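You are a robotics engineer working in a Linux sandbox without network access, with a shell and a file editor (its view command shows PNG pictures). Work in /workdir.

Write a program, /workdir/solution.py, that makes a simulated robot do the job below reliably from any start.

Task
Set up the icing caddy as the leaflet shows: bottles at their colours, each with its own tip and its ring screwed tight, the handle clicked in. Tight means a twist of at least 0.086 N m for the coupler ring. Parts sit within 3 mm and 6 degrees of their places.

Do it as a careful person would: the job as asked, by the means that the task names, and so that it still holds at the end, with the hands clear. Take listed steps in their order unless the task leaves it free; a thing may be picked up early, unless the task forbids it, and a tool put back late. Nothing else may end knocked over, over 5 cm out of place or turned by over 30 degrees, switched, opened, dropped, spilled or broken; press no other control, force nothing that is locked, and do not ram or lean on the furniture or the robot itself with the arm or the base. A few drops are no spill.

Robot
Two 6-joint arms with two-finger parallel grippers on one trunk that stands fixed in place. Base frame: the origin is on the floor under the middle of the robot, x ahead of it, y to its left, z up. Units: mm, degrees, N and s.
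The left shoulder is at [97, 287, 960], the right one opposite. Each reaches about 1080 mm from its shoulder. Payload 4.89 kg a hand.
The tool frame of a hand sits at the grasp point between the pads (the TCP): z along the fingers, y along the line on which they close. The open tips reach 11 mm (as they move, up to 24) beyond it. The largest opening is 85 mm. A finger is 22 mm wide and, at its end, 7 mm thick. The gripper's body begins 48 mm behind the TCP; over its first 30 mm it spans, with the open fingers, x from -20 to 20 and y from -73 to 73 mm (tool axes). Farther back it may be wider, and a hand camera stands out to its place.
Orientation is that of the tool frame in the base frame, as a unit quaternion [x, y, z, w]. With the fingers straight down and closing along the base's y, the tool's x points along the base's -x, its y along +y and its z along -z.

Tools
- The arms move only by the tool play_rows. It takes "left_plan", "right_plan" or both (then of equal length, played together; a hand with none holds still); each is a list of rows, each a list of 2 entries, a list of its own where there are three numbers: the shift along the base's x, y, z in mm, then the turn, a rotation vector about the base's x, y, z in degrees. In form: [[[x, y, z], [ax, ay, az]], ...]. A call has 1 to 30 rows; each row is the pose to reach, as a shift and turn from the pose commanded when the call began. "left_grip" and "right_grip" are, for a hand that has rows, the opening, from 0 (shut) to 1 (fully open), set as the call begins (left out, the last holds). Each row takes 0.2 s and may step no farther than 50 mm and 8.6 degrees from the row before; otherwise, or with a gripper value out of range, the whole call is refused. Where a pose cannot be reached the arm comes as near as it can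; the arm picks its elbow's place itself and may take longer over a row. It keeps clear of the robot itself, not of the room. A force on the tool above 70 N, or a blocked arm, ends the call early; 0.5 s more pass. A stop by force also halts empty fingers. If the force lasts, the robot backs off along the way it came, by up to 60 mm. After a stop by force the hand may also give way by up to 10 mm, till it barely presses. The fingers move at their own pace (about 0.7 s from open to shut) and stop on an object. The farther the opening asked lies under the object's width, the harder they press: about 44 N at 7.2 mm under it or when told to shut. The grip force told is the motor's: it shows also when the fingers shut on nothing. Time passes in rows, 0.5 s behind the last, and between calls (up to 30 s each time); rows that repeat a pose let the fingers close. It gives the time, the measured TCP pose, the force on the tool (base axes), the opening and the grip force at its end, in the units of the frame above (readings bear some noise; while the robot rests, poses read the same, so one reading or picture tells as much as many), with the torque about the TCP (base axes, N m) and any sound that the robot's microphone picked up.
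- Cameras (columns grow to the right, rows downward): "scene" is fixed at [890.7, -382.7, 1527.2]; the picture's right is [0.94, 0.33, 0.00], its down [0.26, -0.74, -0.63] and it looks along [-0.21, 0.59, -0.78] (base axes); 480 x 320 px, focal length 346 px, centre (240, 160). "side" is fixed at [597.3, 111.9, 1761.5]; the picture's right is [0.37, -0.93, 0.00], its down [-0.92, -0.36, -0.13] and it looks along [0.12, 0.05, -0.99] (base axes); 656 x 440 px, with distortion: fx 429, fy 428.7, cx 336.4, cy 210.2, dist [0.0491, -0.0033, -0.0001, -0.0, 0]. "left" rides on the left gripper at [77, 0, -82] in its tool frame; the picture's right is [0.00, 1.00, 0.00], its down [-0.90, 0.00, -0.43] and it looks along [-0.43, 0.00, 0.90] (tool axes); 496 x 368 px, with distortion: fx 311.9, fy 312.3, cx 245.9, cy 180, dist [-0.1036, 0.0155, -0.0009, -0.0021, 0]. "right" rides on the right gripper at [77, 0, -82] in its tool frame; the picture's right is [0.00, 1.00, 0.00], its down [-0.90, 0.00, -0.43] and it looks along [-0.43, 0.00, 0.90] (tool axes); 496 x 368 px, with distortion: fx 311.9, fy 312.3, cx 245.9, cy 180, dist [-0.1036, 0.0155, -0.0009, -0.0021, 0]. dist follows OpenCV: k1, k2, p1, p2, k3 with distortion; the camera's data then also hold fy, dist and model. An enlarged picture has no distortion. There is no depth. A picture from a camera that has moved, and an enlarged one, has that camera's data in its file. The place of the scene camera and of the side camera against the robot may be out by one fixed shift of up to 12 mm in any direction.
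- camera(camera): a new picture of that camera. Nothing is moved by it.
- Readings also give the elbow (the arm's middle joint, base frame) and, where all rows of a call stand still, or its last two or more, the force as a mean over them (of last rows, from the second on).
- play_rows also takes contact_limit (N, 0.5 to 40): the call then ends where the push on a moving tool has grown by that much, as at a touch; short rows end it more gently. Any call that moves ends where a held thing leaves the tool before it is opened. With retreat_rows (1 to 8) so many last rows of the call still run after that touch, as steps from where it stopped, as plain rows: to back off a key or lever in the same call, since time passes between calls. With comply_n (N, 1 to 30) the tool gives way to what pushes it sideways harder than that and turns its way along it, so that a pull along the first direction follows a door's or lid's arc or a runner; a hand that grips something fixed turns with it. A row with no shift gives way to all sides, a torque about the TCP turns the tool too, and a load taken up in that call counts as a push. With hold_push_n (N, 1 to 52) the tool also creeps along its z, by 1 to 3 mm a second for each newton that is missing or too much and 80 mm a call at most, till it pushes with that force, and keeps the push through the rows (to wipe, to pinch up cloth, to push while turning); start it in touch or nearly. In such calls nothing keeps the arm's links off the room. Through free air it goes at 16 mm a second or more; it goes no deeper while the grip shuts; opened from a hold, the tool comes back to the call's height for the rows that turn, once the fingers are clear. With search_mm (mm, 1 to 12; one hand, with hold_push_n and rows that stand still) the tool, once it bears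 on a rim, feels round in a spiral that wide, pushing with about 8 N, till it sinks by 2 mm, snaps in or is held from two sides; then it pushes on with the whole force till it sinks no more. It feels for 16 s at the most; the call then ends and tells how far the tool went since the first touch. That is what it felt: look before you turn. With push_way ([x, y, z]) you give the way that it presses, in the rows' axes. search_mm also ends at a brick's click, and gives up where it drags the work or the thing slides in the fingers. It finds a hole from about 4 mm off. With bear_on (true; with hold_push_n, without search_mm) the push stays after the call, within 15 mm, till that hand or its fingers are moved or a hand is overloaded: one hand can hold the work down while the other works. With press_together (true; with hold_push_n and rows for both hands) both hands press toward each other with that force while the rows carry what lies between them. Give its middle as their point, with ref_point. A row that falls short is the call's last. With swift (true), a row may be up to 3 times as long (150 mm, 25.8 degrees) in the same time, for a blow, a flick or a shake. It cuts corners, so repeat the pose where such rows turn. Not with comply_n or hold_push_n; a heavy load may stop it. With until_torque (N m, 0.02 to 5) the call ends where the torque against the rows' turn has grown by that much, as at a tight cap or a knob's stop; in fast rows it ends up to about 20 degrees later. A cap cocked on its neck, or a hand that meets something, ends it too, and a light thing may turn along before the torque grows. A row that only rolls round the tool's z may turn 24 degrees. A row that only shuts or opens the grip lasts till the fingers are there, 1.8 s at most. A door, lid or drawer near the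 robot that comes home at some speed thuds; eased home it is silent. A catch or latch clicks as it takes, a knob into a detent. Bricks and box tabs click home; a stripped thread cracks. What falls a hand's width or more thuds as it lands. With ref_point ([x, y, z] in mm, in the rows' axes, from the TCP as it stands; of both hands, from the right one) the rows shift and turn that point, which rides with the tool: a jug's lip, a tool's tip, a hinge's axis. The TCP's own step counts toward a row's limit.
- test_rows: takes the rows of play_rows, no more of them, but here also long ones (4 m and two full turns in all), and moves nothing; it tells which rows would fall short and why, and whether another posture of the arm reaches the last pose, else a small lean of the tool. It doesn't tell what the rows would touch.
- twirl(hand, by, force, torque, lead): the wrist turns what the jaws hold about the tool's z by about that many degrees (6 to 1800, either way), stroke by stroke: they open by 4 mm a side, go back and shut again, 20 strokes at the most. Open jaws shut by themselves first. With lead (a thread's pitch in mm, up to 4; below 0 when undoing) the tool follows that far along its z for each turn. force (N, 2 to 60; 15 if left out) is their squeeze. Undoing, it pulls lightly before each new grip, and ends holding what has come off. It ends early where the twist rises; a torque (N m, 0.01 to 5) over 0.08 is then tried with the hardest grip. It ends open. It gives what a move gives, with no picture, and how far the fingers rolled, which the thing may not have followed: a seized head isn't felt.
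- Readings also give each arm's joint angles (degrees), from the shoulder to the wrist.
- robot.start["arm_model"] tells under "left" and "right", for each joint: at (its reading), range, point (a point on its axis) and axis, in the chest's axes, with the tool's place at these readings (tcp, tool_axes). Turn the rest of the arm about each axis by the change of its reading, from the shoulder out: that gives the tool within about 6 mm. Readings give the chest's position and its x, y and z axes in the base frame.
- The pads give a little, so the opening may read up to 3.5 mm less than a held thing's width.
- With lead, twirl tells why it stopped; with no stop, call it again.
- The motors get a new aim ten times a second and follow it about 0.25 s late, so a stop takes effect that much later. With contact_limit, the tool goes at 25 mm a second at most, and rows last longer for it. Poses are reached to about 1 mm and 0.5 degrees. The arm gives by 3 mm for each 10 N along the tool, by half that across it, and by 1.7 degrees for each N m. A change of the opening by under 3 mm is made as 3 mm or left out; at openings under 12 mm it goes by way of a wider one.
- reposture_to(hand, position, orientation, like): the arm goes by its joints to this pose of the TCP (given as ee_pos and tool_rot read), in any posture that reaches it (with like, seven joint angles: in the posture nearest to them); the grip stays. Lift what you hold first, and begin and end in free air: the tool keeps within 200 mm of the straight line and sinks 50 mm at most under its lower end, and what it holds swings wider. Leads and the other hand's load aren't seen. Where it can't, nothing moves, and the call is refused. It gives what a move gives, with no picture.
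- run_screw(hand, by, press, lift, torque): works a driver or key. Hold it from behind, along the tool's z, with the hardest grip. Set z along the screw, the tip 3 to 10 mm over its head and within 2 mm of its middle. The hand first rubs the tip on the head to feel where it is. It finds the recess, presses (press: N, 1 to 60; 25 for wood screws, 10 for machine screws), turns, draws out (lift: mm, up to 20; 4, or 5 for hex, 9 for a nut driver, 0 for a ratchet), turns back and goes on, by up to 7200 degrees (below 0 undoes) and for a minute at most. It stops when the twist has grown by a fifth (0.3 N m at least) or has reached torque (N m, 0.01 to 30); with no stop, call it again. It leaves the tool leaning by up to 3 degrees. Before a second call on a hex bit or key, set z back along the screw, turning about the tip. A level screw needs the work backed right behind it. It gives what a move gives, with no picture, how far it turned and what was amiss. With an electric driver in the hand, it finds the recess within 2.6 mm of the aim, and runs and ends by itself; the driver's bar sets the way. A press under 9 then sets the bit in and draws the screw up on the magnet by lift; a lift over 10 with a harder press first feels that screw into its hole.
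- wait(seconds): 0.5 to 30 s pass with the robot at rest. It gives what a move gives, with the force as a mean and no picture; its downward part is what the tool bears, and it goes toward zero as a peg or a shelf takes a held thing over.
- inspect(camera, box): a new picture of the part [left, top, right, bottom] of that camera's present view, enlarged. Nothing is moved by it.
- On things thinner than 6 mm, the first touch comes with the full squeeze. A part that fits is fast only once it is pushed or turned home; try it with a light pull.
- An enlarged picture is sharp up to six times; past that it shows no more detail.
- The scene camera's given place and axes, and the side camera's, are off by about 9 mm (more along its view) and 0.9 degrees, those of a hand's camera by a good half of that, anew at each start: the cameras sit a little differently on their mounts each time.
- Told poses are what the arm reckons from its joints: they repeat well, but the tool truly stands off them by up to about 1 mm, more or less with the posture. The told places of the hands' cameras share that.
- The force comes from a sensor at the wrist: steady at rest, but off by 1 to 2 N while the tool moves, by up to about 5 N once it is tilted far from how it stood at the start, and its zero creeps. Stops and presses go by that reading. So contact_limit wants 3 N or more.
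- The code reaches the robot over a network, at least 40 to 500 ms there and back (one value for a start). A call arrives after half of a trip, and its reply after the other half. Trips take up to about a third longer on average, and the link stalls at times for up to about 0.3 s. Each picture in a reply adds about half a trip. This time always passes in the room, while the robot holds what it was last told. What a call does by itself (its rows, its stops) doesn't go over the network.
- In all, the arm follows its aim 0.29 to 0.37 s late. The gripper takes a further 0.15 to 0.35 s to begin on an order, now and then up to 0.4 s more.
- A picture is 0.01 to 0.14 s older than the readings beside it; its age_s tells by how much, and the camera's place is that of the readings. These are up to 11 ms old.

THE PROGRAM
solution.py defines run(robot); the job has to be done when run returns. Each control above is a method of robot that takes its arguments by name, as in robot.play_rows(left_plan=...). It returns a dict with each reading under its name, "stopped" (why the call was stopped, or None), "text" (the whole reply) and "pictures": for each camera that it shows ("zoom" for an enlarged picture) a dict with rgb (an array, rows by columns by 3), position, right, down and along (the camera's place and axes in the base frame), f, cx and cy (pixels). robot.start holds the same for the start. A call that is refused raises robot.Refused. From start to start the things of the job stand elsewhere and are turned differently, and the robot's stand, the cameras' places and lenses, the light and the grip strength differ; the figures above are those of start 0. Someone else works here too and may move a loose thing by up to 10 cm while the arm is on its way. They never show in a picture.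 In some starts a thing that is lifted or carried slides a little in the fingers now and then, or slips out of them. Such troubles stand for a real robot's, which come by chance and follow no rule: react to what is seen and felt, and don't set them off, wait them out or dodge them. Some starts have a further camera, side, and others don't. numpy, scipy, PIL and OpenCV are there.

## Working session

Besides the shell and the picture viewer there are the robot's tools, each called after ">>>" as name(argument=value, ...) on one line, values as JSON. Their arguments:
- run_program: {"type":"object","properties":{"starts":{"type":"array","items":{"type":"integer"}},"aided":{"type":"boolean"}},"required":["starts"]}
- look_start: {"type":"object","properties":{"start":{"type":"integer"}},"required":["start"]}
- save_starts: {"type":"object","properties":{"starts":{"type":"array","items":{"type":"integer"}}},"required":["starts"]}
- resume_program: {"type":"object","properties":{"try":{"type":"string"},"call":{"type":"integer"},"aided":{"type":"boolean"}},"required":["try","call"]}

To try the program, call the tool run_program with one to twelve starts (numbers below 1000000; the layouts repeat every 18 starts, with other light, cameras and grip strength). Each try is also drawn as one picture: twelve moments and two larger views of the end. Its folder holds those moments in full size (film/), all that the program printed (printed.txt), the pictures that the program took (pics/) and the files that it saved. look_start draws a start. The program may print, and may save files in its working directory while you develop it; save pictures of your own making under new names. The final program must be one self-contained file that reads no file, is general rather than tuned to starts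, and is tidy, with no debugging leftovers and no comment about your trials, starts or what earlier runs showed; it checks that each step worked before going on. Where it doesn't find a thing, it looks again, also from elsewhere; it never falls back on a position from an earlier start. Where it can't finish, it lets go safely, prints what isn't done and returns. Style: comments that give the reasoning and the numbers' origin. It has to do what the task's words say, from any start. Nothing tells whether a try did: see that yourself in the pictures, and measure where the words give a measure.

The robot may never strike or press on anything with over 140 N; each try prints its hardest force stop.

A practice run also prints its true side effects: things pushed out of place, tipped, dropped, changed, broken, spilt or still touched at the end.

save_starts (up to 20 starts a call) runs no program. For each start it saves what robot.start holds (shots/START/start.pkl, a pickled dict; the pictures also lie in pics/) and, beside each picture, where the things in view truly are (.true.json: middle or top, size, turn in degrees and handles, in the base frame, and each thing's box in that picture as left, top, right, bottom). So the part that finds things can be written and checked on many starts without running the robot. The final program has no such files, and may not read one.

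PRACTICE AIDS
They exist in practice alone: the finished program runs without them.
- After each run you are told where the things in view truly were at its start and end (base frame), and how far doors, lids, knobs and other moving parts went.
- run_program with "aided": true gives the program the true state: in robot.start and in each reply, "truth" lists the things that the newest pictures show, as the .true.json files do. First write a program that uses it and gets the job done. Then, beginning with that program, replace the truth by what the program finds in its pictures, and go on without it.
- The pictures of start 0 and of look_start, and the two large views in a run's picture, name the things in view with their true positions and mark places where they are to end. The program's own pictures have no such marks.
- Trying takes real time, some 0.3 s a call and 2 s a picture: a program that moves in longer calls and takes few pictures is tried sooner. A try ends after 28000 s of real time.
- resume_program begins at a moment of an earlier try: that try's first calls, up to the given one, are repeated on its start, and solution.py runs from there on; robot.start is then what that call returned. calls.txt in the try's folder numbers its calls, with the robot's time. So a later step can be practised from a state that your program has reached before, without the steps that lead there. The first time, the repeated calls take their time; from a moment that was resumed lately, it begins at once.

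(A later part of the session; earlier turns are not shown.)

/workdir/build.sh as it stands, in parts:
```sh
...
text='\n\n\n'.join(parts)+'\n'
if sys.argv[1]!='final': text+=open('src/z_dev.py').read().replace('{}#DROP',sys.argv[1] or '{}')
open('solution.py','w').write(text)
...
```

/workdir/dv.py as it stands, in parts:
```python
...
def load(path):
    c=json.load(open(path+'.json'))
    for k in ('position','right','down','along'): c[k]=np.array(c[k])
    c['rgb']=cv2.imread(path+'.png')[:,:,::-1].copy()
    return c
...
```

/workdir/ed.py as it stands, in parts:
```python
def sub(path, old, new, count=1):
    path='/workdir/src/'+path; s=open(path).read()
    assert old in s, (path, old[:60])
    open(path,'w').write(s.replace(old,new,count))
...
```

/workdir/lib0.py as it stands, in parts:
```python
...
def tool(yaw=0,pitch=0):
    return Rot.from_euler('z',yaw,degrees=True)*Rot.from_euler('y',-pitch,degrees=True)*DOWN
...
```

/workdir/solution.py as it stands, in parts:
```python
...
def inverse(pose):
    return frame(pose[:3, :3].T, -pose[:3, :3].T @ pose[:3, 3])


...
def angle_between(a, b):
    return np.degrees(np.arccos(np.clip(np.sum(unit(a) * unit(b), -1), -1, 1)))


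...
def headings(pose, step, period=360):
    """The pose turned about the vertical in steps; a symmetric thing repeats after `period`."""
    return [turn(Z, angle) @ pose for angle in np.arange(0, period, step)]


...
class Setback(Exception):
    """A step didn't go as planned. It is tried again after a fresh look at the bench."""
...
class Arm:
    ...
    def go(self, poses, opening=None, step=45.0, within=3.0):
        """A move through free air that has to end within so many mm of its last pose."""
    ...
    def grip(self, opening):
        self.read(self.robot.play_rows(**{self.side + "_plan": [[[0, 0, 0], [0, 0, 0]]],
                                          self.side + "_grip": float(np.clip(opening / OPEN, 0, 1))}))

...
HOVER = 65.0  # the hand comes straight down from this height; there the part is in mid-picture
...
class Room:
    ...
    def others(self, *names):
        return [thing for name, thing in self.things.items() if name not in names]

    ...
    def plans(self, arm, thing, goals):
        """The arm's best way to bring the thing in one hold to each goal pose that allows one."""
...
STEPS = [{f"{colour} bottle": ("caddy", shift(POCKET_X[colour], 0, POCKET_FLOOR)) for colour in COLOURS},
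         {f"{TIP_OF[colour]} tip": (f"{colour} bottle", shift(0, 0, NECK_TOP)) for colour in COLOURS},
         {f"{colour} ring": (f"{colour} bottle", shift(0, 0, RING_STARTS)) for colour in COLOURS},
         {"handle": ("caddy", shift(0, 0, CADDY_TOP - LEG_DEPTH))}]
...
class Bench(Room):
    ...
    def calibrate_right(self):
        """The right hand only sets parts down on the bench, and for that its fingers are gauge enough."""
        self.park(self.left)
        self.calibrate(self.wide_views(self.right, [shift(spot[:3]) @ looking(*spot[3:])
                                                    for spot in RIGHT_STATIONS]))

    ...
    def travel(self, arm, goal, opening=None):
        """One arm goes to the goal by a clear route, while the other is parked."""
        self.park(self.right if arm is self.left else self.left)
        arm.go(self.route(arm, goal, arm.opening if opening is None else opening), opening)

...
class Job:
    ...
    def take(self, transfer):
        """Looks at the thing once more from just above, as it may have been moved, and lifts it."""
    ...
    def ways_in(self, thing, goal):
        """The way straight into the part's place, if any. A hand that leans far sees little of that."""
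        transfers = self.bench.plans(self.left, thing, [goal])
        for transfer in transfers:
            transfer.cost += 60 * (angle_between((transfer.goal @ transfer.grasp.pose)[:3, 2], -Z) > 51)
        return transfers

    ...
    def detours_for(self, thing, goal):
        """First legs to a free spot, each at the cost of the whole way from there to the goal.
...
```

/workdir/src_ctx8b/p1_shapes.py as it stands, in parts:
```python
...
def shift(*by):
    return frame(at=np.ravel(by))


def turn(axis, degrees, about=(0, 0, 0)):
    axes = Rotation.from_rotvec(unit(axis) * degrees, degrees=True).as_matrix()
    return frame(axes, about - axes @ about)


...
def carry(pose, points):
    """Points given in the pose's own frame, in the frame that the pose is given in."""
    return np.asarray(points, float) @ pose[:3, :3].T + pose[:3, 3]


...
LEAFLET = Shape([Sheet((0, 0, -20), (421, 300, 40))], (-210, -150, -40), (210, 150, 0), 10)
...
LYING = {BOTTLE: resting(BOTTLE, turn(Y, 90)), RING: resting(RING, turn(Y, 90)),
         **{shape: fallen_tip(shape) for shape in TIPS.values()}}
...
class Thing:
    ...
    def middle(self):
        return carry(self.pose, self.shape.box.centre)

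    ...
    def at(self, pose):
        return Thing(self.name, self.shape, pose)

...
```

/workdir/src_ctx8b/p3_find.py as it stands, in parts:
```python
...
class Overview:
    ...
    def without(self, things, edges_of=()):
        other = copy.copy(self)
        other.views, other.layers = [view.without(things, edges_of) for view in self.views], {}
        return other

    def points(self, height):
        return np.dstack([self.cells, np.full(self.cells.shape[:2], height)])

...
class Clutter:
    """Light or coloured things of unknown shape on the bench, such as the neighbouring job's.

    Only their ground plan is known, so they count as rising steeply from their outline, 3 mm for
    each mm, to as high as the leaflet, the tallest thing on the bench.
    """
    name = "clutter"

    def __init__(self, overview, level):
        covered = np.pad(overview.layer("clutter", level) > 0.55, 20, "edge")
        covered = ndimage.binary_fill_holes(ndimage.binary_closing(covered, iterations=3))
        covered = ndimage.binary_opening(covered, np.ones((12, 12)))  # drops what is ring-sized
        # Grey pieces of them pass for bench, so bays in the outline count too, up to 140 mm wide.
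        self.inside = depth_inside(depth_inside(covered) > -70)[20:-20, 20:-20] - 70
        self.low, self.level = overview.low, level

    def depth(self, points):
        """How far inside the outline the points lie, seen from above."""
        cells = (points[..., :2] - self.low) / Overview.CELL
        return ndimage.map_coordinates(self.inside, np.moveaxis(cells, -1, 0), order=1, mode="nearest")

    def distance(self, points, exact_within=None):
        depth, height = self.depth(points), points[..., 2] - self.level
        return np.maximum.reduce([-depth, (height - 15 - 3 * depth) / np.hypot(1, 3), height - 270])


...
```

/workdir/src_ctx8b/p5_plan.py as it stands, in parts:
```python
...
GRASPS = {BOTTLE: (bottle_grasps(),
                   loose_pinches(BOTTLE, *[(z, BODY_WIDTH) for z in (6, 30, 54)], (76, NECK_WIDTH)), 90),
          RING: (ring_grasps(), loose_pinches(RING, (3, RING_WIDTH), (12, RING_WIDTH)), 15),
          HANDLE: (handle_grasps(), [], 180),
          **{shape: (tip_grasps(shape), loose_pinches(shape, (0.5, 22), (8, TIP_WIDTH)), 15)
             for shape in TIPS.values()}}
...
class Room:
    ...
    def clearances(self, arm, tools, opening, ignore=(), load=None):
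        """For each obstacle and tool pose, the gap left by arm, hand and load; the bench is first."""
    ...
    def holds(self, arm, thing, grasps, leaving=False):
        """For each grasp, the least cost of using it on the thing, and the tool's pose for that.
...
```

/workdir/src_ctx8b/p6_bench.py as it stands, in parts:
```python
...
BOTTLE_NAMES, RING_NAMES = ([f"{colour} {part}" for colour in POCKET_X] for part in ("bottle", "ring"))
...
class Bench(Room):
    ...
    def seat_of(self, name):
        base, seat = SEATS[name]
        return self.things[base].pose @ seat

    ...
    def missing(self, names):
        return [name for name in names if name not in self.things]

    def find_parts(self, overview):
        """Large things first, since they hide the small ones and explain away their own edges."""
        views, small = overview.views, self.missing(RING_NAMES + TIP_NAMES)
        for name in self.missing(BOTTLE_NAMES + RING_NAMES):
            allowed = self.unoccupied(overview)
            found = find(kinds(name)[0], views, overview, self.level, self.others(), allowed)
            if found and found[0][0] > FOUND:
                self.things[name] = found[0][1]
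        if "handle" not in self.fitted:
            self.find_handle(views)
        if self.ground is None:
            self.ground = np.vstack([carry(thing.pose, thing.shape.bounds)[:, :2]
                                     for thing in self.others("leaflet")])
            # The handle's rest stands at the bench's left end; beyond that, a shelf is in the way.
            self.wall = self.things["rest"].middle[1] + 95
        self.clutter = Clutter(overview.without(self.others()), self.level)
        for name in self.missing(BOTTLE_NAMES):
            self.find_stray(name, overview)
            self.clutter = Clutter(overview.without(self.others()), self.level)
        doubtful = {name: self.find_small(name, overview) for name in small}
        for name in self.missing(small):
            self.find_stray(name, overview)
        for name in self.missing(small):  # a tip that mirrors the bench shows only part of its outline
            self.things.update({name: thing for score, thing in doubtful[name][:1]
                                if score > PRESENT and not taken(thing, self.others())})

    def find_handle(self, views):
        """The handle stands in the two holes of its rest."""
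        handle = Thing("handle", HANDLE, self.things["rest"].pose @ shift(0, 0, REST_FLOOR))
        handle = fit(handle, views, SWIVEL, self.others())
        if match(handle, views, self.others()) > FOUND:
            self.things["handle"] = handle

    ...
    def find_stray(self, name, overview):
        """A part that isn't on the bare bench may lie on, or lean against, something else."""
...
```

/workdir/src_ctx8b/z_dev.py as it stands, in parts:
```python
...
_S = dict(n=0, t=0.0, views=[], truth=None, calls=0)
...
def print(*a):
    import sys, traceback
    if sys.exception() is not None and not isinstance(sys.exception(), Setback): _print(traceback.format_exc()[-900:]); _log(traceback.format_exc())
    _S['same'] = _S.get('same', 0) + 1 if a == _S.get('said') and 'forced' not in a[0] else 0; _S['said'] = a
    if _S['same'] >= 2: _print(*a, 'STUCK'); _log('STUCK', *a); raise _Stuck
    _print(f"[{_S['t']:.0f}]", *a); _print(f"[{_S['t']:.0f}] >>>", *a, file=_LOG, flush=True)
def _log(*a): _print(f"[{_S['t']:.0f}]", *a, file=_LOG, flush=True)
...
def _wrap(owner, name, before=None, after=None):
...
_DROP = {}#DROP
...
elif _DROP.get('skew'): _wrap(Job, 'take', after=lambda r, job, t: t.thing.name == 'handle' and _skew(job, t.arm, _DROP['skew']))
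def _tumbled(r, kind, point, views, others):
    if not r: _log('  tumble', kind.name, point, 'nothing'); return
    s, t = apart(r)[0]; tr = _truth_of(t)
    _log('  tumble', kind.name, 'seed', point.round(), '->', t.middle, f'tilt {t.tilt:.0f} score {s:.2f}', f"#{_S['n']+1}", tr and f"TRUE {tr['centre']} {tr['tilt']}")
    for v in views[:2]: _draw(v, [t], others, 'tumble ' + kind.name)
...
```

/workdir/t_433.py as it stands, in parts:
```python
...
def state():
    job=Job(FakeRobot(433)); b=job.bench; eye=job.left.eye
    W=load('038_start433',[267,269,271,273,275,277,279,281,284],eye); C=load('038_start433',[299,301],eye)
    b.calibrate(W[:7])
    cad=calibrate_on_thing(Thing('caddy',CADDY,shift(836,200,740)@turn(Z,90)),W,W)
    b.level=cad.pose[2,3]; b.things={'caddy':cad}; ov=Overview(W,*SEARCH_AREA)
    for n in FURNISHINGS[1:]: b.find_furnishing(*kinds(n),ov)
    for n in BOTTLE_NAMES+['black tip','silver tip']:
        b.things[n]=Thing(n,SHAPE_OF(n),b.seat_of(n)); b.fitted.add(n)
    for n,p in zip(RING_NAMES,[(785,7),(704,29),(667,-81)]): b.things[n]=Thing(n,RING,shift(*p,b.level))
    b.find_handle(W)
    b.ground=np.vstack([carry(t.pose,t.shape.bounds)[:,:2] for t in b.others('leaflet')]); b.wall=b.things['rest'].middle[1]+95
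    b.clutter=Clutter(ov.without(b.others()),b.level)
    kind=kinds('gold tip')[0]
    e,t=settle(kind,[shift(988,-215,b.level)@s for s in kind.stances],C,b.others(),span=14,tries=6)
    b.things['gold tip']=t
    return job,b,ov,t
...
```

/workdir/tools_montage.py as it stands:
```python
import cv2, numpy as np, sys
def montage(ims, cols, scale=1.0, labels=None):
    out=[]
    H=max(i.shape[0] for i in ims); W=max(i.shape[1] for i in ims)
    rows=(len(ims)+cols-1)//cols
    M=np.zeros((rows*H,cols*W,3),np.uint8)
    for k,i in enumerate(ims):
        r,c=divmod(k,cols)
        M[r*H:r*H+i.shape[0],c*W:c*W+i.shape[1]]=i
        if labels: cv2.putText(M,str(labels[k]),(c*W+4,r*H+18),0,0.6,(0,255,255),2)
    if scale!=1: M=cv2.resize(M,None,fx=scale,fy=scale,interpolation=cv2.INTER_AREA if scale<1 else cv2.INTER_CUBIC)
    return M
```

View /workdir/v/a.png

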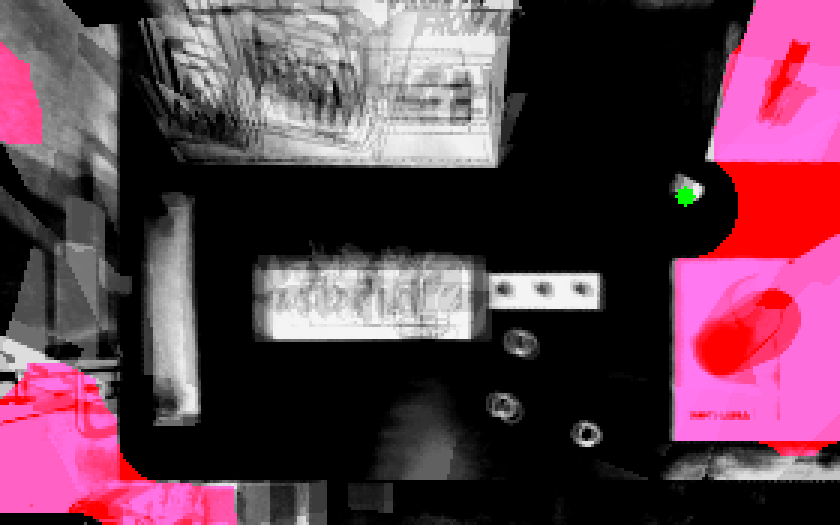

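```bash
cd /workdir && python - <<'E'
import json,glob,numpy as np
seen={}
for f in glob.glob('shots/*/pics/*.true.json')+glob.glob('shots/*/*.true.json')+glob.glob('runs/03[0-5]*/pics/*.true.json'):
    d=json.load(open(f)); L=d if isinstance(d,list) else d.get('things',d)
    for t in L:
        if isinstance(t,dict): seen.setdefault(t['name'],t)
for n,t in seen.items():
    if any(k in n for k in('tape','core','leaf','post','board','sheet','card','instr')): print(n,{k:v for k,v in t.items() if k not in('box','name')})
print(sorted(seen))
E
grep -n -i "leaflet" src/p1_shapes.py src/p3_find.py | head -20
```

```text
tape spool {'centre': [808.0, -372.0, 825.0], 'size': [80.0, 80.0, 43.0], 'yaw': 155.0, 'tilt': 90, 'foot_top_z': [785.0, 865.0]}
empty core {'centre': [808.0, -372.0, 824.0], 'size': [83.0, 83.0, 24.0], 'yaw': 108.0, 'tilt': 90, 'foot_top_z': [783.0, 866.0]}
wide tape dispenser {'centre': [776.0, -289.0, 797.0], 'size': [387.0, 236.0, 113.0], 'yaw': -90.0, 'tilt': 0, 'foot_top_z': [740.0, 853.0]}
['black icing tip', 'blue icing bottle', 'caddy handle', 'coupler ring', 'empty core', 'glass storage jar', 'gold icing tip', 'golden syrup bottle', 'green icing bottle', 'handle rest', 'icing caddy', 'lid', 'nozzle stand', 'pink icing bottle', 'second golden syrup bottle flip lid', 'silver icing tip', 'tape spool', 'wide tape dispenser']
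src/p1_shapes.py:1:"""Sets up the icing caddy as its leaflet shows: bottles, tips, rings, handle.
src/p1_shapes.py:7:the bench is surveyed again and the work goes on with the leaflet's first step that isn't complete.
src/p1_shapes.py:208:TIP_OF = {"pink": "silver", "green": "gold", "blue": "black"}  # the leaflet's step 3
src/p1_shapes.py:237:LEAFLET = Shape([Sheet((0, 0, -20), (421, 300, 40))], (-210, -150, -40), (210, 150, 0), 10)
src/p1_shapes.py:238:LEAFLET_STANCE = shift(0, 0, 4) @ turn(X, 60.2) @ shift(0, 150, 0)  # it leans back from its lower edge
src/p3_find.py:53:    Kind("leaflet", LEAFLET, headings(LEAFLET_STANCE, 3),
src/p3_find.py:225:    each mm, to as high as the leaflet, the tallest thing on the bench.
```

```bash
cd /workdir && python - <<'E'
from tools_montage import *
r='runs/038_start433/pics/'
n=['243_right','245_right','247_right','000_scene']
ims=[cv2.resize(cv2.imread(r+x+'.png'),(496,369)) for x in n]+[cv2.resize(cv2.imread(f'runs/{x}/pics/000_scene.png'),(496,369)) for x in('037_start427','037_start431')]
cv2.imwrite('v/a.png',montage(ims,3,1,n+['427','431']))
E
```

```text
(no output)
```

View /workdir/v/a.png

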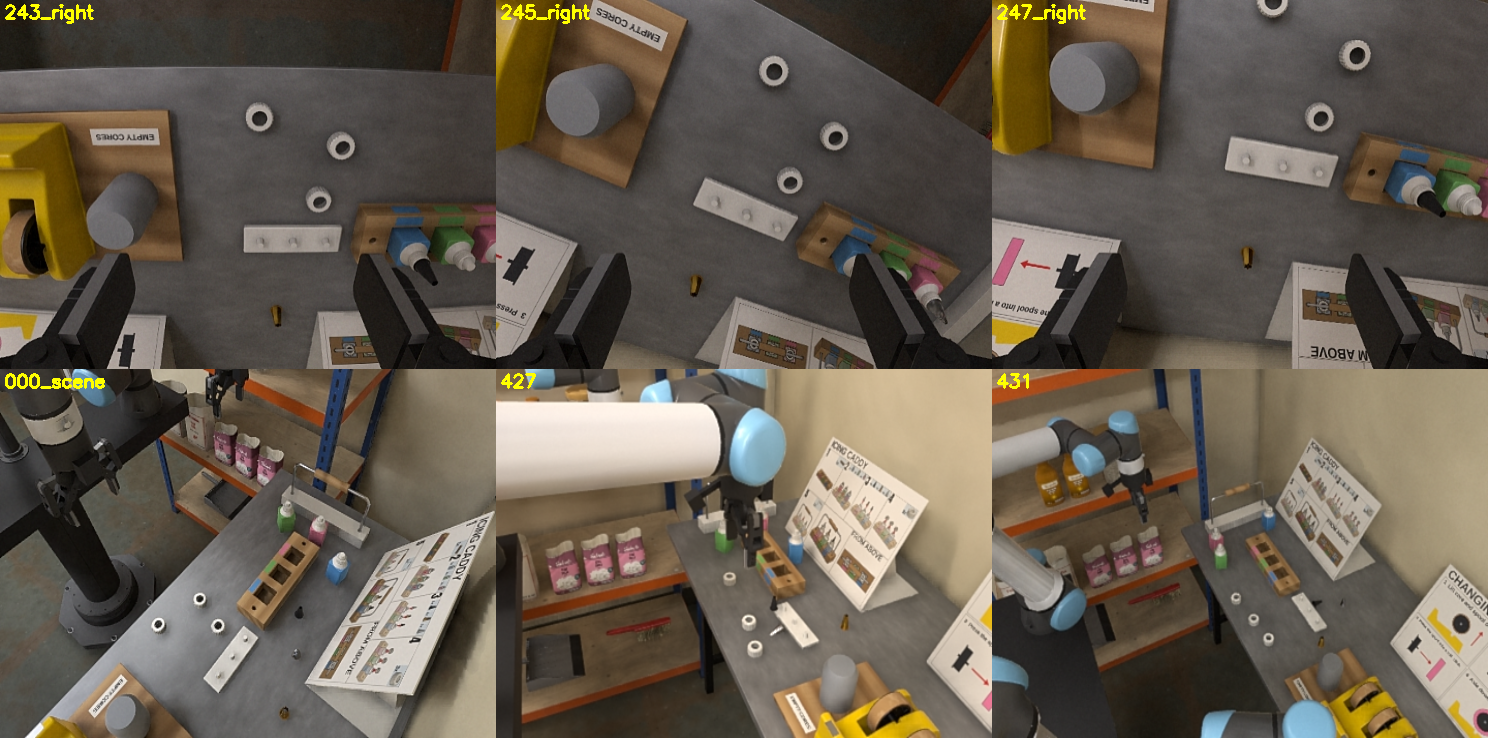

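```bash
cd /workdir && cat > t_433b.py <<'E'
from t_433 import *
from multiprocessing import Pool
job,b,ov,t=state()
print('leaflet foot',carry(b.things['leaflet'].pose,np.array([[-210,-150,0],[210,-150,0]])))
old=b.clutter
class Two(Clutter):
    def __init__(s,c,back,low): s.__dict__.update(c.__dict__); s.back=back; s.top=low
    def distance(self, points, exact_within=None):
        depth, height = self.depth(points), points[..., 2] - self.level
        above=np.minimum(height-self.top,np.maximum(height-270,self.back-points[...,0]))
        return np.maximum.reduce([-depth, (height - 15 - 3 * depth) / np.hypot(1, 3), above])
def box(p,lo,hi):
    lo,hi=np.array(lo),np.array(hi); q=abs(p-(lo+hi)/2)-(hi-lo)/2
    return np.linalg.norm(np.maximum(q,0),axis=-1)+np.minimum(q.max(-1),0)
class Real:
    def distance(s,p,e=None):
        post=np.maximum(np.linalg.norm(p[...,:2]-(790,-270),axis=-1)-33,p[...,2]-840)
        n=np.array([-np.sin(np.radians(60)),0,np.cos(np.radians(60))])
        leaf=np.maximum.reduce([(p-(1040,0,744))@n,p[...,1]+250,p[...,2]-1010,1040-p[...,0]])
        return np.minimum.reduce([box(p,(658,-583,740),(894,-195,752)),box(p,(675,-583,740),(900,-325,867)),post,leaf])
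models={'old':old,'two':Two(old,1040,135),'real':Real()}
def one(a):
    x,y,h=a; th=t.at(shift(x,y,b.level)@turn(Z,h)@LYING[t.shape]@shift(0,0,-17)); out=[]
    th=th.at(shift(0,0,748.4-th.middle[2])@th.pose); b.things['gold tip']=th
    for k,m in models.items():
        b.clutter=m; best=(np.inf,None)
        for arm in (job.left,job.right):
            for g in GRASPS[t.shape][:2]:
                c,T=b.holds(arm,th,g); c=c+[x.cost for x in g]; i=c.argmin()
                if c[i]<best[0]: best=(c[i],arm,T[i],g[i])
                if np.isfinite(c[i]): break
        gap=np.nan
        if np.isfinite(best[0]):
            b.clutter=Real(); gap=b.clearances(best[1],np.array([shift(0,0,z)@best[2] for z in(0,30,65)]),best[3].opening,['gold tip'])[-2].min()
        out.append((np.isfinite(best[0]),gap))
    return out
P=[(x,y,h) for x in (700,760,820,880,920,950,980,1010) for y in (-120,-150,-175,-205,-235,-260) if y>-190 or x>900 for h in range(0,360,45)]
with Pool(4) as p: R=np.array(p.map(one,P),float)
P=np.array(P)
for j,k in enumerate(models):
    print(k,R[:,j,0].mean(),'least real gap',np.nanmin(R[:,j,1]))
    for x in np.unique(P[:,0]): print('  ',x,[int(R[(P[:,0]==x)&(P[:,1]==y),j,0].sum()) for y in np.unique(P[P[:,0]==x,1])[::-1]])
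E
time python t_433b.py
```

```text
leaflet foot [[1024.47  456.26  743.93]
 [1020.32   36.28  743.93]]
old 0.4409722222222222 least real gap -3.031093853964421
   700 [8, 8, 5]
   760 [8, 8, 5]
   820 [7, 8, 5]
   880 [6, 8, 5]
   920 [8, 6, 4, 2, 0, 0]
   950 [6, 5, 4, 2, 0, 0]
   980 [3, 1, 1, 1, 0, 0]
   1010 [1, 1, 1, 0, 0, 0]
two 0.7986111111111112 least real gap 1.2327500616568727
   700 [8, 8, 5]
   760 [8, 8, 5]
   820 [7, 8, 5]
   880 [6, 8, 5]
   920 [8, 8, 8, 5, 2, 1]
   950 [8, 8, 8, 8, 5, 3]
   980 [8, 8, 8, 8, 7, 3]
   1010 [8, 8, 8, 7, 3, 1]
real 0.9131944444444444 least real gap 1.7839620413653705
   700 [8, 8, 5]
   760 [8, 8, 5]
   820 [8, 8, 5]
   880 [6, 8, 6]
   920 [8, 8, 8, 6, 5, 5]
   950 [8, 8, 8, 8, 8, 8]
   980 [8, 8, 8, 8, 8, 8]
   1010 [8, 8, 8, 8, 7, 5]
real	0m32.634s
user	0m53.769s
sys	0m0.511s
```

```bash
cd /workdir && cat > t_foot.py <<'E'
from dev import *
out={}
for f in sorted(glob.glob('runs/0[12]*/dev.pkl')+glob.glob('runs/03*/dev.pkl')):
    s=int(f.split('start')[1].split('/')[0])%18
    if s in out: continue
    d=pickle.load(open(f,'rb')); T=next((v['things'] for v in d['views'] if 'leaflet' in v.get('things',{}) and 'rest' in v['things']),None)
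    if T is None: continue
    c=T['caddy'][:3,3]; p=carry(T['leaflet'],LEAFLET.bounds)
    out[s]=(c[:2].round(),round(p[:,0].min()-c[0]),(T['leaflet'][:2,3]-c[:2]).round())
for s in sorted(out): print(s,*out[s])
E
python t_foot.py
```

```text
0 [836. 200.] 163 [240.  32.]
1 [837. 201.] 185 [261.  45.]
2 [886. 300.] 149 [235.  49.]
3 [936. 200.] 170 [248.  14.]
4 [836. 250.] 143 [ 229. -104.]
5 [836. 300.] 67 [166. -82.]
6 [836. 250.] 61 [ 176. -103.]
7 [887. 199.] 183 [261. -92.]
8 [836. 200.] 150 [240.   6.]
9 [836. 201.] 140 [226. -99.]
10 [836. 250.] 59 [160. -88.]
11 [837. 201.] 146 [236. -24.]
12 [836. 200.] 163 [250.  85.]
13 [836. 199.] 133 [212. -36.]
14 [836. 200.] 181 [258.  79.]
15 [837. 300.] 155 [237. -48.]
16 [886. 249.] 136 [223.   7.]
17 [836. 300.] 168 [244.  56.]
```

```bash
cd /workdir && cp -r src src_ctx9 && cp solution.py sol_038.py && python - <<'E'
from ed import *
sub('p3_find.py','''    Only their ground plan is known, so they count as rising steeply from their outline, 3 mm for
    each mm, to as high as the leaflet, the tallest thing on the bench.
    """''','''    Only their ground plan is known, so they count as rising steeply from their outline, 3 mm for
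    each mm, to 135 mm, just over a tape dispenser. Only leaflets are taller (270 mm), and they lean
    away at the bench's back, from x = `back` on.
    """''')
sub('p3_find.py','''    def __init__(self, overview, level):
        covered''','''    def __init__(self, overview, level, back):
        covered''')
sub('p3_find.py','''self.low, self.level = overview.low, level

    def depth''','''self.low, self.level, self.back = overview.low, level, back

    def depth''')
sub('p3_find.py','''        return np.maximum.reduce([-depth, (height - 15 - 3 * depth) / np.hypot(1, 3), height - 270])''',
'''        over_top = np.minimum(height - 135, np.maximum(height - 270, self.back - points[..., 0]))
        return np.maximum.reduce([-depth, (height - 15 - 3 * depth) / np.hypot(1, 3), over_top])''')
sub('p6_bench.py','''        self.clutter = Clutter(overview.without(self.others()), self.level)
        for name in self.missing(BOTTLE_NAMES):
            self.find_stray(name, overview)
            self.clutter = Clutter(overview.without(self.others()), self.level)
''','''        self.map_clutter(overview)
        for name in self.missing(BOTTLE_NAMES):
            self.find_stray(name, overview)
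            self.map_clutter(overview)
''')
sub('p6_bench.py','''    def find_handle(self, views):''','''    def map_clutter(self, overview):
        """A leaflet is half its height at its middle, so from there on the clutter may be tall."""
        self.clutter = Clutter(overview.without(self.others()), self.level, self.things["leaflet"].middle[0])

    def find_handle(self, views):''')
E
sed -i 's/b.clutter=Clutter(ov.without(b.others()),b.level)/b.map_clutter(ov)/' t_433.py
sed -i 's/if .tip. not in x.name\]),b.level)/if "tip" not in x.name]),b.level,b.things["leaflet"].middle[0])/' dev.py
./build.sh final; awk 'length>110' solution.py | wc -l; diff sol_038.py solution.py
cat > t_433c.py <<'E'
from t_433 import *
job,b,ov,t=state(); goal=b.seat_of('gold tip')
print('direct',job.ways_in(t,goal))
for tr in sorted(job.detours_for(t,goal),key=lambda x:x.cost)[:4]:
    print(round(tr.cost,1),tr.arm.side,'lean',round(angle_between(tr.tool[:3,2],-Z)),tr.tool[:3,3],'->',tr.goal[:3,3],'tilt',round(angle_between(tr.goal[:3,2],Z)))
E
python t_433c.py; grep -n "" runs/038_start433/calls.txt | sed -n '250,268p' | cut -d: -f2 | tr '\n' ';'
```

```text
2095 solution.py
0
901c901,902
<     each mm, to as high as the leaflet, the tallest thing on the bench.
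---
>     each mm, to 135 mm, just over a tape dispenser. Only leaflets are taller (270 mm), and they lean
>     away at the bench's back, from x = `back` on.
905c906
<     def __init__(self, overview, level):
---
>     def __init__(self, overview, level, back):
911c912
<         self.low, self.level = overview.low, level
---
>         self.low, self.level, self.back = overview.low, level, back
920c921,922
<         return np.maximum.reduce([-depth, (height - 15 - 3 * depth) / np.hypot(1, 3), height - 270])
---
>         over_top = np.minimum(height - 135, np.maximum(height - 270, self.back - points[..., 0]))
>         return np.maximum.reduce([-depth, (height - 15 - 3 * depth) / np.hypot(1, 3), over_top])
1593c1595
<         self.clutter = Clutter(overview.without(self.others()), self.level)
---
>         self.map_clutter(overview)
1596c1598
<             self.clutter = Clutter(overview.without(self.others()), self.level)
---
>             self.map_clutter(overview)
1602a1605,1608
> 
>     def map_clutter(self, overview):
>         """A leaflet is half its height at its middle, so from there on the clutter may be tall."""
>         self.clutter = Clutter(overview.without(self.others()), self.level, self.things["leaflet"].middle[0])
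direct []
41.6 right lean 24 [ 986.37 -209.86  767.36] -> [ 758.   -108.77  751.19] tilt 99
42.0 right lean 20 [ 980.88 -212.52  766.97] -> [678.   224.77 751.19] tilt 99
42.5 right lean 20 [ 980.88 -212.52  766.97] -> [681.86 147.86 751.19] tilt 99
42.6 right lean 24 [ 986.37 -209.86  767.36] -> [ 769.86 -103.86  751.19] tilt 99
250 577.3 s inspect;251 581.5 s play_rows;252 581.6 s inspect;253 589.5 s play_rows;254 589.6 s inspect;255 594.0 s play_rows;256 594.1 s inspect;257 601.7 s play_rows;258 601.8 s inspect;259 606.2 s play_rows;260 606.3 s inspect;261 615.2 s play_rows;262 615.3 s inspect;263 617.5 s play_rows;264 617.6 s inspect;265 620.2 s play_rows;266 621.5 s play_rows;267 626.5 s play_rows;268 626.5 s camera;
```

>>> run_program(starts=[433,451,452,453,458,462])

```text
start 433: the program ran to its end; ended at 1189 s after 551 calls; force stops 0; side effects: none; picture: runs/039_start433/film.png
truly, at the start (base frame, mm): pink icing bottle middle [846.0, 372.0, 785.0], turned 104.0 degrees; silver icing tip middle [973.0, 75.0, 757.0], turned 96.0 degrees; green icing bottle middle [747.0, 357.0, 785.0], turned -132.0 degrees; gold icing tip middle [1017.0, -40.0, 757.0], turned -146.0 degrees; blue icing bottle middle [946.0, 310.0, 785.0], turned 79.0 degrees; black icing tip middle [925.0, 161.0, 757.0], turned -38.0 degrees; coupler ring middle [785.0, 7.0, 748.0], turned -118.0 degrees; coupler ring middle [704.0, 29.0, 748.0], turned -10.0 degrees; coupler ring middle [667.0, -81.0, 748.0], turned -114.0 degrees; caddy handle middle [824.0, 447.0, 819.0], turned 2.0 degrees; glass storage jar middle [419.0, 661.0, 1030.0], turned 9.0 degrees; lid middle [419.0, 661.0, 1115.0], turned 9.0 degrees; handle rest middle [824.0, 447.0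, 757.0], turned -88.0 degrees; nozzle stand middle [856.0, -25.0, 751.0], turned -90.0 degrees; icing caddy middle [836.0, 200.0, 760.0], turned -90.0 degrees
truly, at the end (base frame, mm): pink icing bottle middle [836.0, 266.0, 797.0], turned 0.0 degrees; silver icing tip middle [836.0, 266.0, 851.0], turned 62.0 degrees; green icing bottle middle [836.0, 200.0, 797.0], turned -179.0 degrees; gold icing tip middle [836.0, 200.0, 851.0], turned 165.0 degrees; blue icing bottle middle [836.0, 133.0, 797.0], turned 90.0 degrees; black icing tip middle [836.0, 133.0, 851.0], turned 88.0 degrees; coupler ring middle [836.0, 133.0, 830.0], turned 175.0 degrees; coupler ring middle [836.0, 266.0, 830.0], turned -19.0 degrees; coupler ring middle [836.0, 200.0, 830.0], turned -152.0 degrees; caddy handle middle [836.0, 200.0, 836.0], turned -90.0 degrees; lid middle [419.0, 661.0, 1115.0], turned 9.0 degrees; glass storage jar middle [419.0, 661.0, 1030.0], turned 9.0 degrees
The ring on the blue bottle is tight, at 0.17 N m.
The ring on the pink bottle is tight, at 0.17 N m.
The ring on the green bottle is tight, at 0.18 N m.
The caddy is set up.

start 451: the program ran to its end; ended at 1800 s after 775 calls; force stops 0; side effects: none; picture: runs/039_start451/film.png
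truly, at the start (base frame, mm): pink icing bottle middle [846.0, 372.0, 785.0], turned 104.0 degrees; silver icing tip middle [973.0, 75.0, 757.0], turned 96.0 degrees; green icing bottle middle [747.0, 357.0, 785.0], turned -132.0 degrees; gold icing tip middle [1017.0, -40.0, 757.0], turned -146.0 degrees; blue icing bottle middle [946.0, 310.0, 785.0], turned 79.0 degrees; black icing tip middle [925.0, 161.0, 757.0], turned -38.0 degrees; coupler ring middle [785.0, 7.0, 748.0], turned -118.0 degrees; coupler ring middle [704.0, 29.0, 748.0], turned -10.0 degrees; coupler ring middle [667.0, -81.0, 748.0], turned -114.0 degrees; caddy handle middle [824.0, 447.0, 819.0], turned 2.0 degrees; glass storage jar middle [419.0, 661.0, 1030.0], turned 9.0 degrees; golden syrup bottle middle [278.0, 633.0, 1031.0], turned -1.0 degrees; lid middle [419.0, 661.0, 1115.0], turned 9.0 degrees; nozzle stand middle [856.0, -25.0, 751.0], turned -90.0 degrees; tape spool middle [808.0, -372.0, 825.0], turned 155.0 degrees; empty core middle [808.0, -372.0, 824.0], turned 108.0 degrees
truly, at the end (base frame, mm): pink icing bottle middle [836.0, 266.0, 797.0], turned 0.0 degrees; silver icing tip middle [836.0, 265.0, 851.0], turned 67.0 degrees; green icing bottle middle [836.0, 199.0, 797.0], turned 91.0 degrees; gold icing tip middle [835.0, 199.0, 851.0], turned 167.0 degrees; blue icing bottle middle [836.0, 134.0, 797.0], turned 91.0 degrees; black icing tip middle [836.0, 134.0, 851.0], turned 96.0 degrees; coupler ring middle [836.0, 266.0, 830.0], turned -108.0 degrees; coupler ring middle [836.0, 199.0, 830.0], turned 97.0 degrees; coupler ring middle [836.0, 134.0, 830.0], turned -137.0 degrees; caddy handle middle [836.0, 200.0, 836.0], turned -90.0 degrees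; lid middle [419.0, 661.0, 1115.0], turned 9.0 degrees; glass storage jar middle [419.0, 661.0, 1030.0], turned 9.0 degrees; second golden syrup bottle flip lid middle [278.0, 632.0, 1119.0], turned to -0.0 degrees (shut 0.0, open 150.0); golden syrup bottle middle [278.0, 633.0, 1031.0], turned -1.0 degrees
truly, parts that move: second golden syrup bottle flip lid turns from 0 (shut) to 150 (open) degrees: -0 at the start, -0 to -0 on the way, -0 at the end
Setback: the left arm was stopped: stopped in row 6 (left hand): the held thing left the tool; the commanded pose is now the measured one.
Setback: the left arm was stopped: stopped in row 5 (left hand): the held thing left the tool; the commanded pose is now the measured one.
The ring on the blue bottle is tight, at 0.21 N m.
The ring on the pink bottle is tight, at 0.17 N m.
Setback: the left arm was stopped: stopped in row 8 (left hand): the held thing left the tool; the commanded pose is now the measured one.
The ring on the green bottle is tight, at 0.13 N m.
The caddy is set up.

start 452: the program ran to its end; ended at 1213 s after 574 calls; force stops 0; side effects: none; picture: runs/039_start452/film.png
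truly, at the start (base frame, mm): pink icing bottle middle [766.0, 373.0, 785.0], turned -60.0 degrees; silver icing tip middle [728.0, 66.0, 757.0], turned -107.0 degrees; green icing bottle middle [788.0, 476.0, 785.0], turned -70.0 degrees; gold icing tip middle [982.0, -26.0, 748.0], turned 51.0 degrees; blue icing bottle middle [982.0, 451.0, 785.0], turned -63.0 degrees; black icing tip middle [945.0, 100.0, 767.0], turned 155.0 degrees; coupler ring middle [758.0, 248.0, 748.0], turned 155.0 degrees; coupler ring middle [754.0, 170.0, 748.0], turned 175.0 degrees; coupler ring middle [793.0, 3.0, 748.0], turned -142.0 degrees; caddy handle middle [867.0, 579.0, 819.0], turned -5.0 degrees; glass storage jar middle [469.0, 761.0, 1030.0], turned 9.0 degrees; lid middle [469.0, 761.0, 1115.0], turned 9.0 degrees; golden syrup bottle middle [328.0, 733.0, 1031.0], turned -1.0 degrees
truly, at the end (base frame, mm): pink icing bottle middle [886.0, 366.0, 797.0], turned -90.0 degrees; silver icing tip middle [886.0, 366.0, 851.0], turned -91.0 degrees; green icing bottle middle [886.0, 300.0, 797.0], turned 0.0 degrees; gold icing tip middle [886.0, 300.0, 851.0], turned 90.0 degrees; blue icing bottle middle [886.0, 234.0, 797.0], turned -89.0 degrees; black icing tip middle [886.0, 234.0, 851.0], turned -174.0 degrees; coupler ring middle [886.0, 366.0, 830.0], turned 147.0 degrees; coupler ring middle [886.0, 300.0, 830.0], turned 154.0 degrees; coupler ring middle [886.0, 234.0, 830.0], turned -104.0 degrees; caddy handle middle [886.0, 300.0, 836.0], turned -90.0 degrees; lid middle [469.0, 761.0, 1115.0], turned 9.0 degrees; golden syrup bottle middle [328.0, 733.0, 1031.0], turned -1.0 degrees; glass storage jar middle [469.0, 761.0, 1030.0], turned 9.0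 degrees
The ring on the blue bottle is tight, at 0.22 N m.
The ring on the pink bottle is tight, at 0.18 N m.
The ring on the green bottle is tight, at 0.23 N m.
The caddy is set up.

start 453: the program ran to its end; ended at 1496 s after 691 calls; force stops 0; side effects: none; picture: runs/039_start453/film.png
truly, at the start (base frame, mm): pink icing bottle middle [825.0, 374.0, 785.0], turned -2.0 degrees; silver icing tip middle [987.0, -42.0, 767.0], turned -86.0 degrees; green icing bottle middle [823.0, 201.0, 785.0], turned -173.0 degrees; gold icing tip middle [921.0, -132.0, 757.0], turned -44.0 degrees; blue icing bottle middle [965.0, 385.0, 785.0], turned -48.0 degrees; black icing tip middle [983.0, 8.0, 767.0], turned -86.0 degrees; coupler ring middle [846.0, 73.0, 748.0], turned -100.0 degrees; coupler ring middle [882.0, -21.0, 748.0], turned -72.0 degrees; coupler ring middle [781.0, -80.0, 748.0], turned -165.0 degrees; caddy handle middle [966.0, 473.0, 819.0], turned 2.0 degrees; glass storage jar middle [519.0, 661.0, 1030.0], turned 9.0 degrees; golden syrup bottle middle [378.0, 633.0, 1031.0], turned -1.0 degrees; lid middle [519.0, 661.0, 1115.0], turned 9.0 degrees
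truly, at the end (base frame, mm): pink icing bottle middle [935.0, 266.0, 797.0], turned -90.0 degrees; silver icing tip middle [935.0, 266.0, 851.0], turned -70.0 degrees; green icing bottle middle [936.0, 200.0, 797.0], turned 90.0 degrees; gold icing tip middle [936.0, 200.0, 851.0], turned 8.0 degrees; blue icing bottle middle [935.0, 134.0, 797.0], turned -90.0 degrees; black icing tip middle [935.0, 134.0, 851.0], turned -71.0 degrees; coupler ring middle [935.0, 266.0, 830.0], turned -137.0 degrees; coupler ring middle [936.0, 200.0, 830.0], turned -107.0 degrees; coupler ring middle [935.0, 134.0, 830.0], turned -126.0 degrees; caddy handle middle [935.0, 200.0, 836.0], turned -90.0 degrees; golden syrup bottle middle [378.0, 633.0, 1031.0], turned -1.0 degrees; lid middle [519.0, 661.0, 1115.0], turned 9.0 degrees; glass storage jar middle [519.0, 661.0, 1030.0], turned 9.0 degrees
The ring on the blue bottle is tight, at 0.17 N m.
The ring on the pink bottle is tight, at 0.17 N m.
The ring on the green bottle is tight, at 0.17 N m.
The caddy is set up.

start 458: the program ran to its end; ended at 1326 s after 647 calls; force stops 0; side effects: none; picture: runs/039_start458/film.png
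truly, at the start (base frame, mm): pink icing bottle middle [777.0, 380.0, 785.0], turned -67.0 degrees; silver icing tip middle [912.0, 55.0, 757.0], turned 97.0 degrees; green icing bottle middle [732.0, 160.0, 785.0], turned 104.0 degrees; gold icing tip middle [831.0, -134.0, 757.0], turned 42.0 degrees; blue icing bottle middle [923.0, 372.0, 785.0], turned 17.0 degrees; black icing tip middle [800.0, 23.0, 757.0], turned 3.0 degrees; coupler ring middle [657.0, 179.0, 748.0], turned 43.0 degrees; coupler ring middle [668.0, -29.0, 748.0], turned 118.0 degrees; coupler ring middle [726.0, -108.0, 748.0], turned -174.0 degrees; caddy handle middle [912.0, 486.0, 819.0], turned 2.0 degrees; glass storage jar middle [419.0, 661.0, 1030.0], turned 9.0 degrees; lid middle [419.0, 661.0, 1115.0], turned 9.0 degrees; golden syrup bottle middle [278.0, 633.0, 1031.0], turned -1.0 degrees; tape spool middle [808.0, -372.0, 825.0], turned 155.0 degrees; empty core middle [808.0, -372.0, 824.0], turned 108.0 degrees
truly, at the end (base frame, mm): pink icing bottle middle [836.0, 266.0, 797.0], turned -90.0 degrees; silver icing tip middle [835.0, 266.0, 851.0], turned 96.0 degrees; green icing bottle middle [835.0, 200.0, 797.0], turned 0.0 degrees; gold icing tip middle [835.0, 200.0, 851.0], turned 102.0 degrees; blue icing bottle middle [836.0, 134.0, 797.0], turned 0.0 degrees; black icing tip middle [836.0, 134.0, 851.0], turned -27.0 degrees; coupler ring middle [835.0, 200.0, 830.0], turned 97.0 degrees; coupler ring middle [836.0, 266.0, 830.0], turned -174.0 degrees; coupler ring middle [836.0, 134.0, 830.0], turned -134.0 degrees; caddy handle middle [836.0, 200.0, 836.0], turned -90.0 degrees; lid middle [419.0, 661.0, 1115.0], turned 9.0 degrees; glass storage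 jar middle [419.0, 661.0, 1030.0], turned 9.0 degrees; golden syrup bottle middle [278.0, 633.0, 1031.0], turned -1.0 degrees
Setback: the fingers didn't close on the blue ring.
The ring on the blue bottle is tight, at 0.16 N m.
The ring on the pink bottle is tight, at 0.20 N m.
The ring on the green bottle is tight, at 0.21 N m.
The caddy is set up.

start 462: the program ran to its end; ended at 1173 s after 557 calls; force stops 0; side effects: none; picture: runs/039_start462/film.png
truly, at the start (base frame, mm): pink icing bottle middle [732.0, 408.0, 785.0], turned -79.0 degrees; silver icing tip middle [800.0, -28.0, 757.0], turned -102.0 degrees; green icing bottle middle [735.0, 322.0, 785.0], turned -57.0 degrees; gold icing tip middle [791.0, -135.0, 757.0], turned 160.0 degrees; blue icing bottle middle [954.0, 276.0, 785.0], turned -115.0 degrees; black icing tip middle [954.0, 146.0, 767.0], turned 129.0 degrees; coupler ring middle [693.0, 176.0, 748.0], turned 46.0 degrees; coupler ring middle [665.0, -35.0, 748.0], turned -131.0 degrees; coupler ring middle [712.0, -100.0, 748.0], turned 72.0 degrees; caddy handle middle [808.0, 490.0, 819.0], turned -1.0 degrees; lid middle [419.0, 661.0, 1115.0], turned 9.0 degrees; glass storage jar middle [419.0, 661.0, 1030.0], turned 9.0 degrees; golden syrup bottle middle [278.0, 633.0, 1031.0], turned -1.0 degrees
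truly, at the end (base frame, mm): pink icing bottle middle [836.0, 266.0, 797.0], turned -180.0 degrees; silver icing tip middle [836.0, 266.0, 851.0], turned -86.0 degrees; green icing bottle middle [836.0, 200.0, 797.0], turned -180.0 degrees; gold icing tip middle [836.0, 200.0, 851.0], turned 157.0 degrees; blue icing bottle middle [836.0, 134.0, 797.0], turned -90.0 degrees; black icing tip middle [835.0, 134.0, 851.0], turned 68.0 degrees; coupler ring middle [836.0, 200.0, 830.0], turned -21.0 degrees; coupler ring middle [836.0, 266.0, 830.0], turned -138.0 degrees; coupler ring middle [836.0, 134.0, 830.0], turned 64.0 degrees; caddy handle middle [836.0, 200.0, 836.0], turned -90.0 degrees; lid middle [419.0, 661.0, 1115.0], turned 9.0 degrees; glass storage jar middle [419.0, 661.0, 1030.0], turned 9.0 degrees; golden syrup bottle middle [278.0, 633.0, 1031.0], turned -1.0 degrees
Setback: the silver tip isn't where it was.
The ring on the blue bottle is tight, at 0.17 N m.
The ring on the pink bottle is tight, at 0.18 N m.
The ring on the green bottle is tight, at 0.21 N m.
The caddy is set up.
```

```bash
cd /workdir && cp solution.py sol_039.py && python - <<'E'
from ed import *
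sub('z_dev.py','''def _tumbled(r''','''def _plant(job, names):
    b = job.bench; rng = _S.setdefault('rng', np.random.default_rng(int(job.left.lens['rgb'].sum()) % 99991))
    if 'gold tip' not in names or _S.get('planted', 0) >= _DROP['bay'] or 'gold tip' not in b.things: return
    thing = b.things['gold tip']
    if np.linalg.norm(thing.middle[:2] - b.things['caddy'].middle[:2] - (130, -380)) < 110 and _S.get('planted'): return
    for _ in range(6):
        spot = np.r_[b.things['caddy'].middle[:2] + (rng.uniform(105, 160), rng.uniform(-425, -350)), b.level]
        ts = b.plans(job.right, thing, [shift(spot) @ s for s in headings(LYING[thing.shape], 45) + headings(np.eye(4), 90)])
        ts = [t for t in ts if t.cost < 60]
        if ts: break
    else: _log('NO PLANT'); return
    t = ts[rng.integers(len(ts))]; arm = t.arm
    _S['planted'] = _S.get('planted', 0) + 1
    if not arm.eye.calibrated: b.calibrate_right()
    job.take(t)
    b.travel(arm, shift(0, 0, HOVER) @ t.goal @ inverse(arm.load.pose))
    if t.goal[2, 2] < 0.7: arm.go([shift(0, 0, 15) @ t.goal @ inverse(arm.load.pose)], step=12)
    arm.load = None; _log('PLANTED', spot); arm.grip(arm.opening + 12); arm.go([shift(0, 0, 50) @ arm.pose], step=12)
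    raise Setback('forced drop')
if _DROP.get('bay'):
    del STEPS[2:]
    _wrap(Job, 'bring', before=_plant)
def _tumbled(r''')
E
./build.sh "{'bay':2}"
```

```text
2277 solution.py
```

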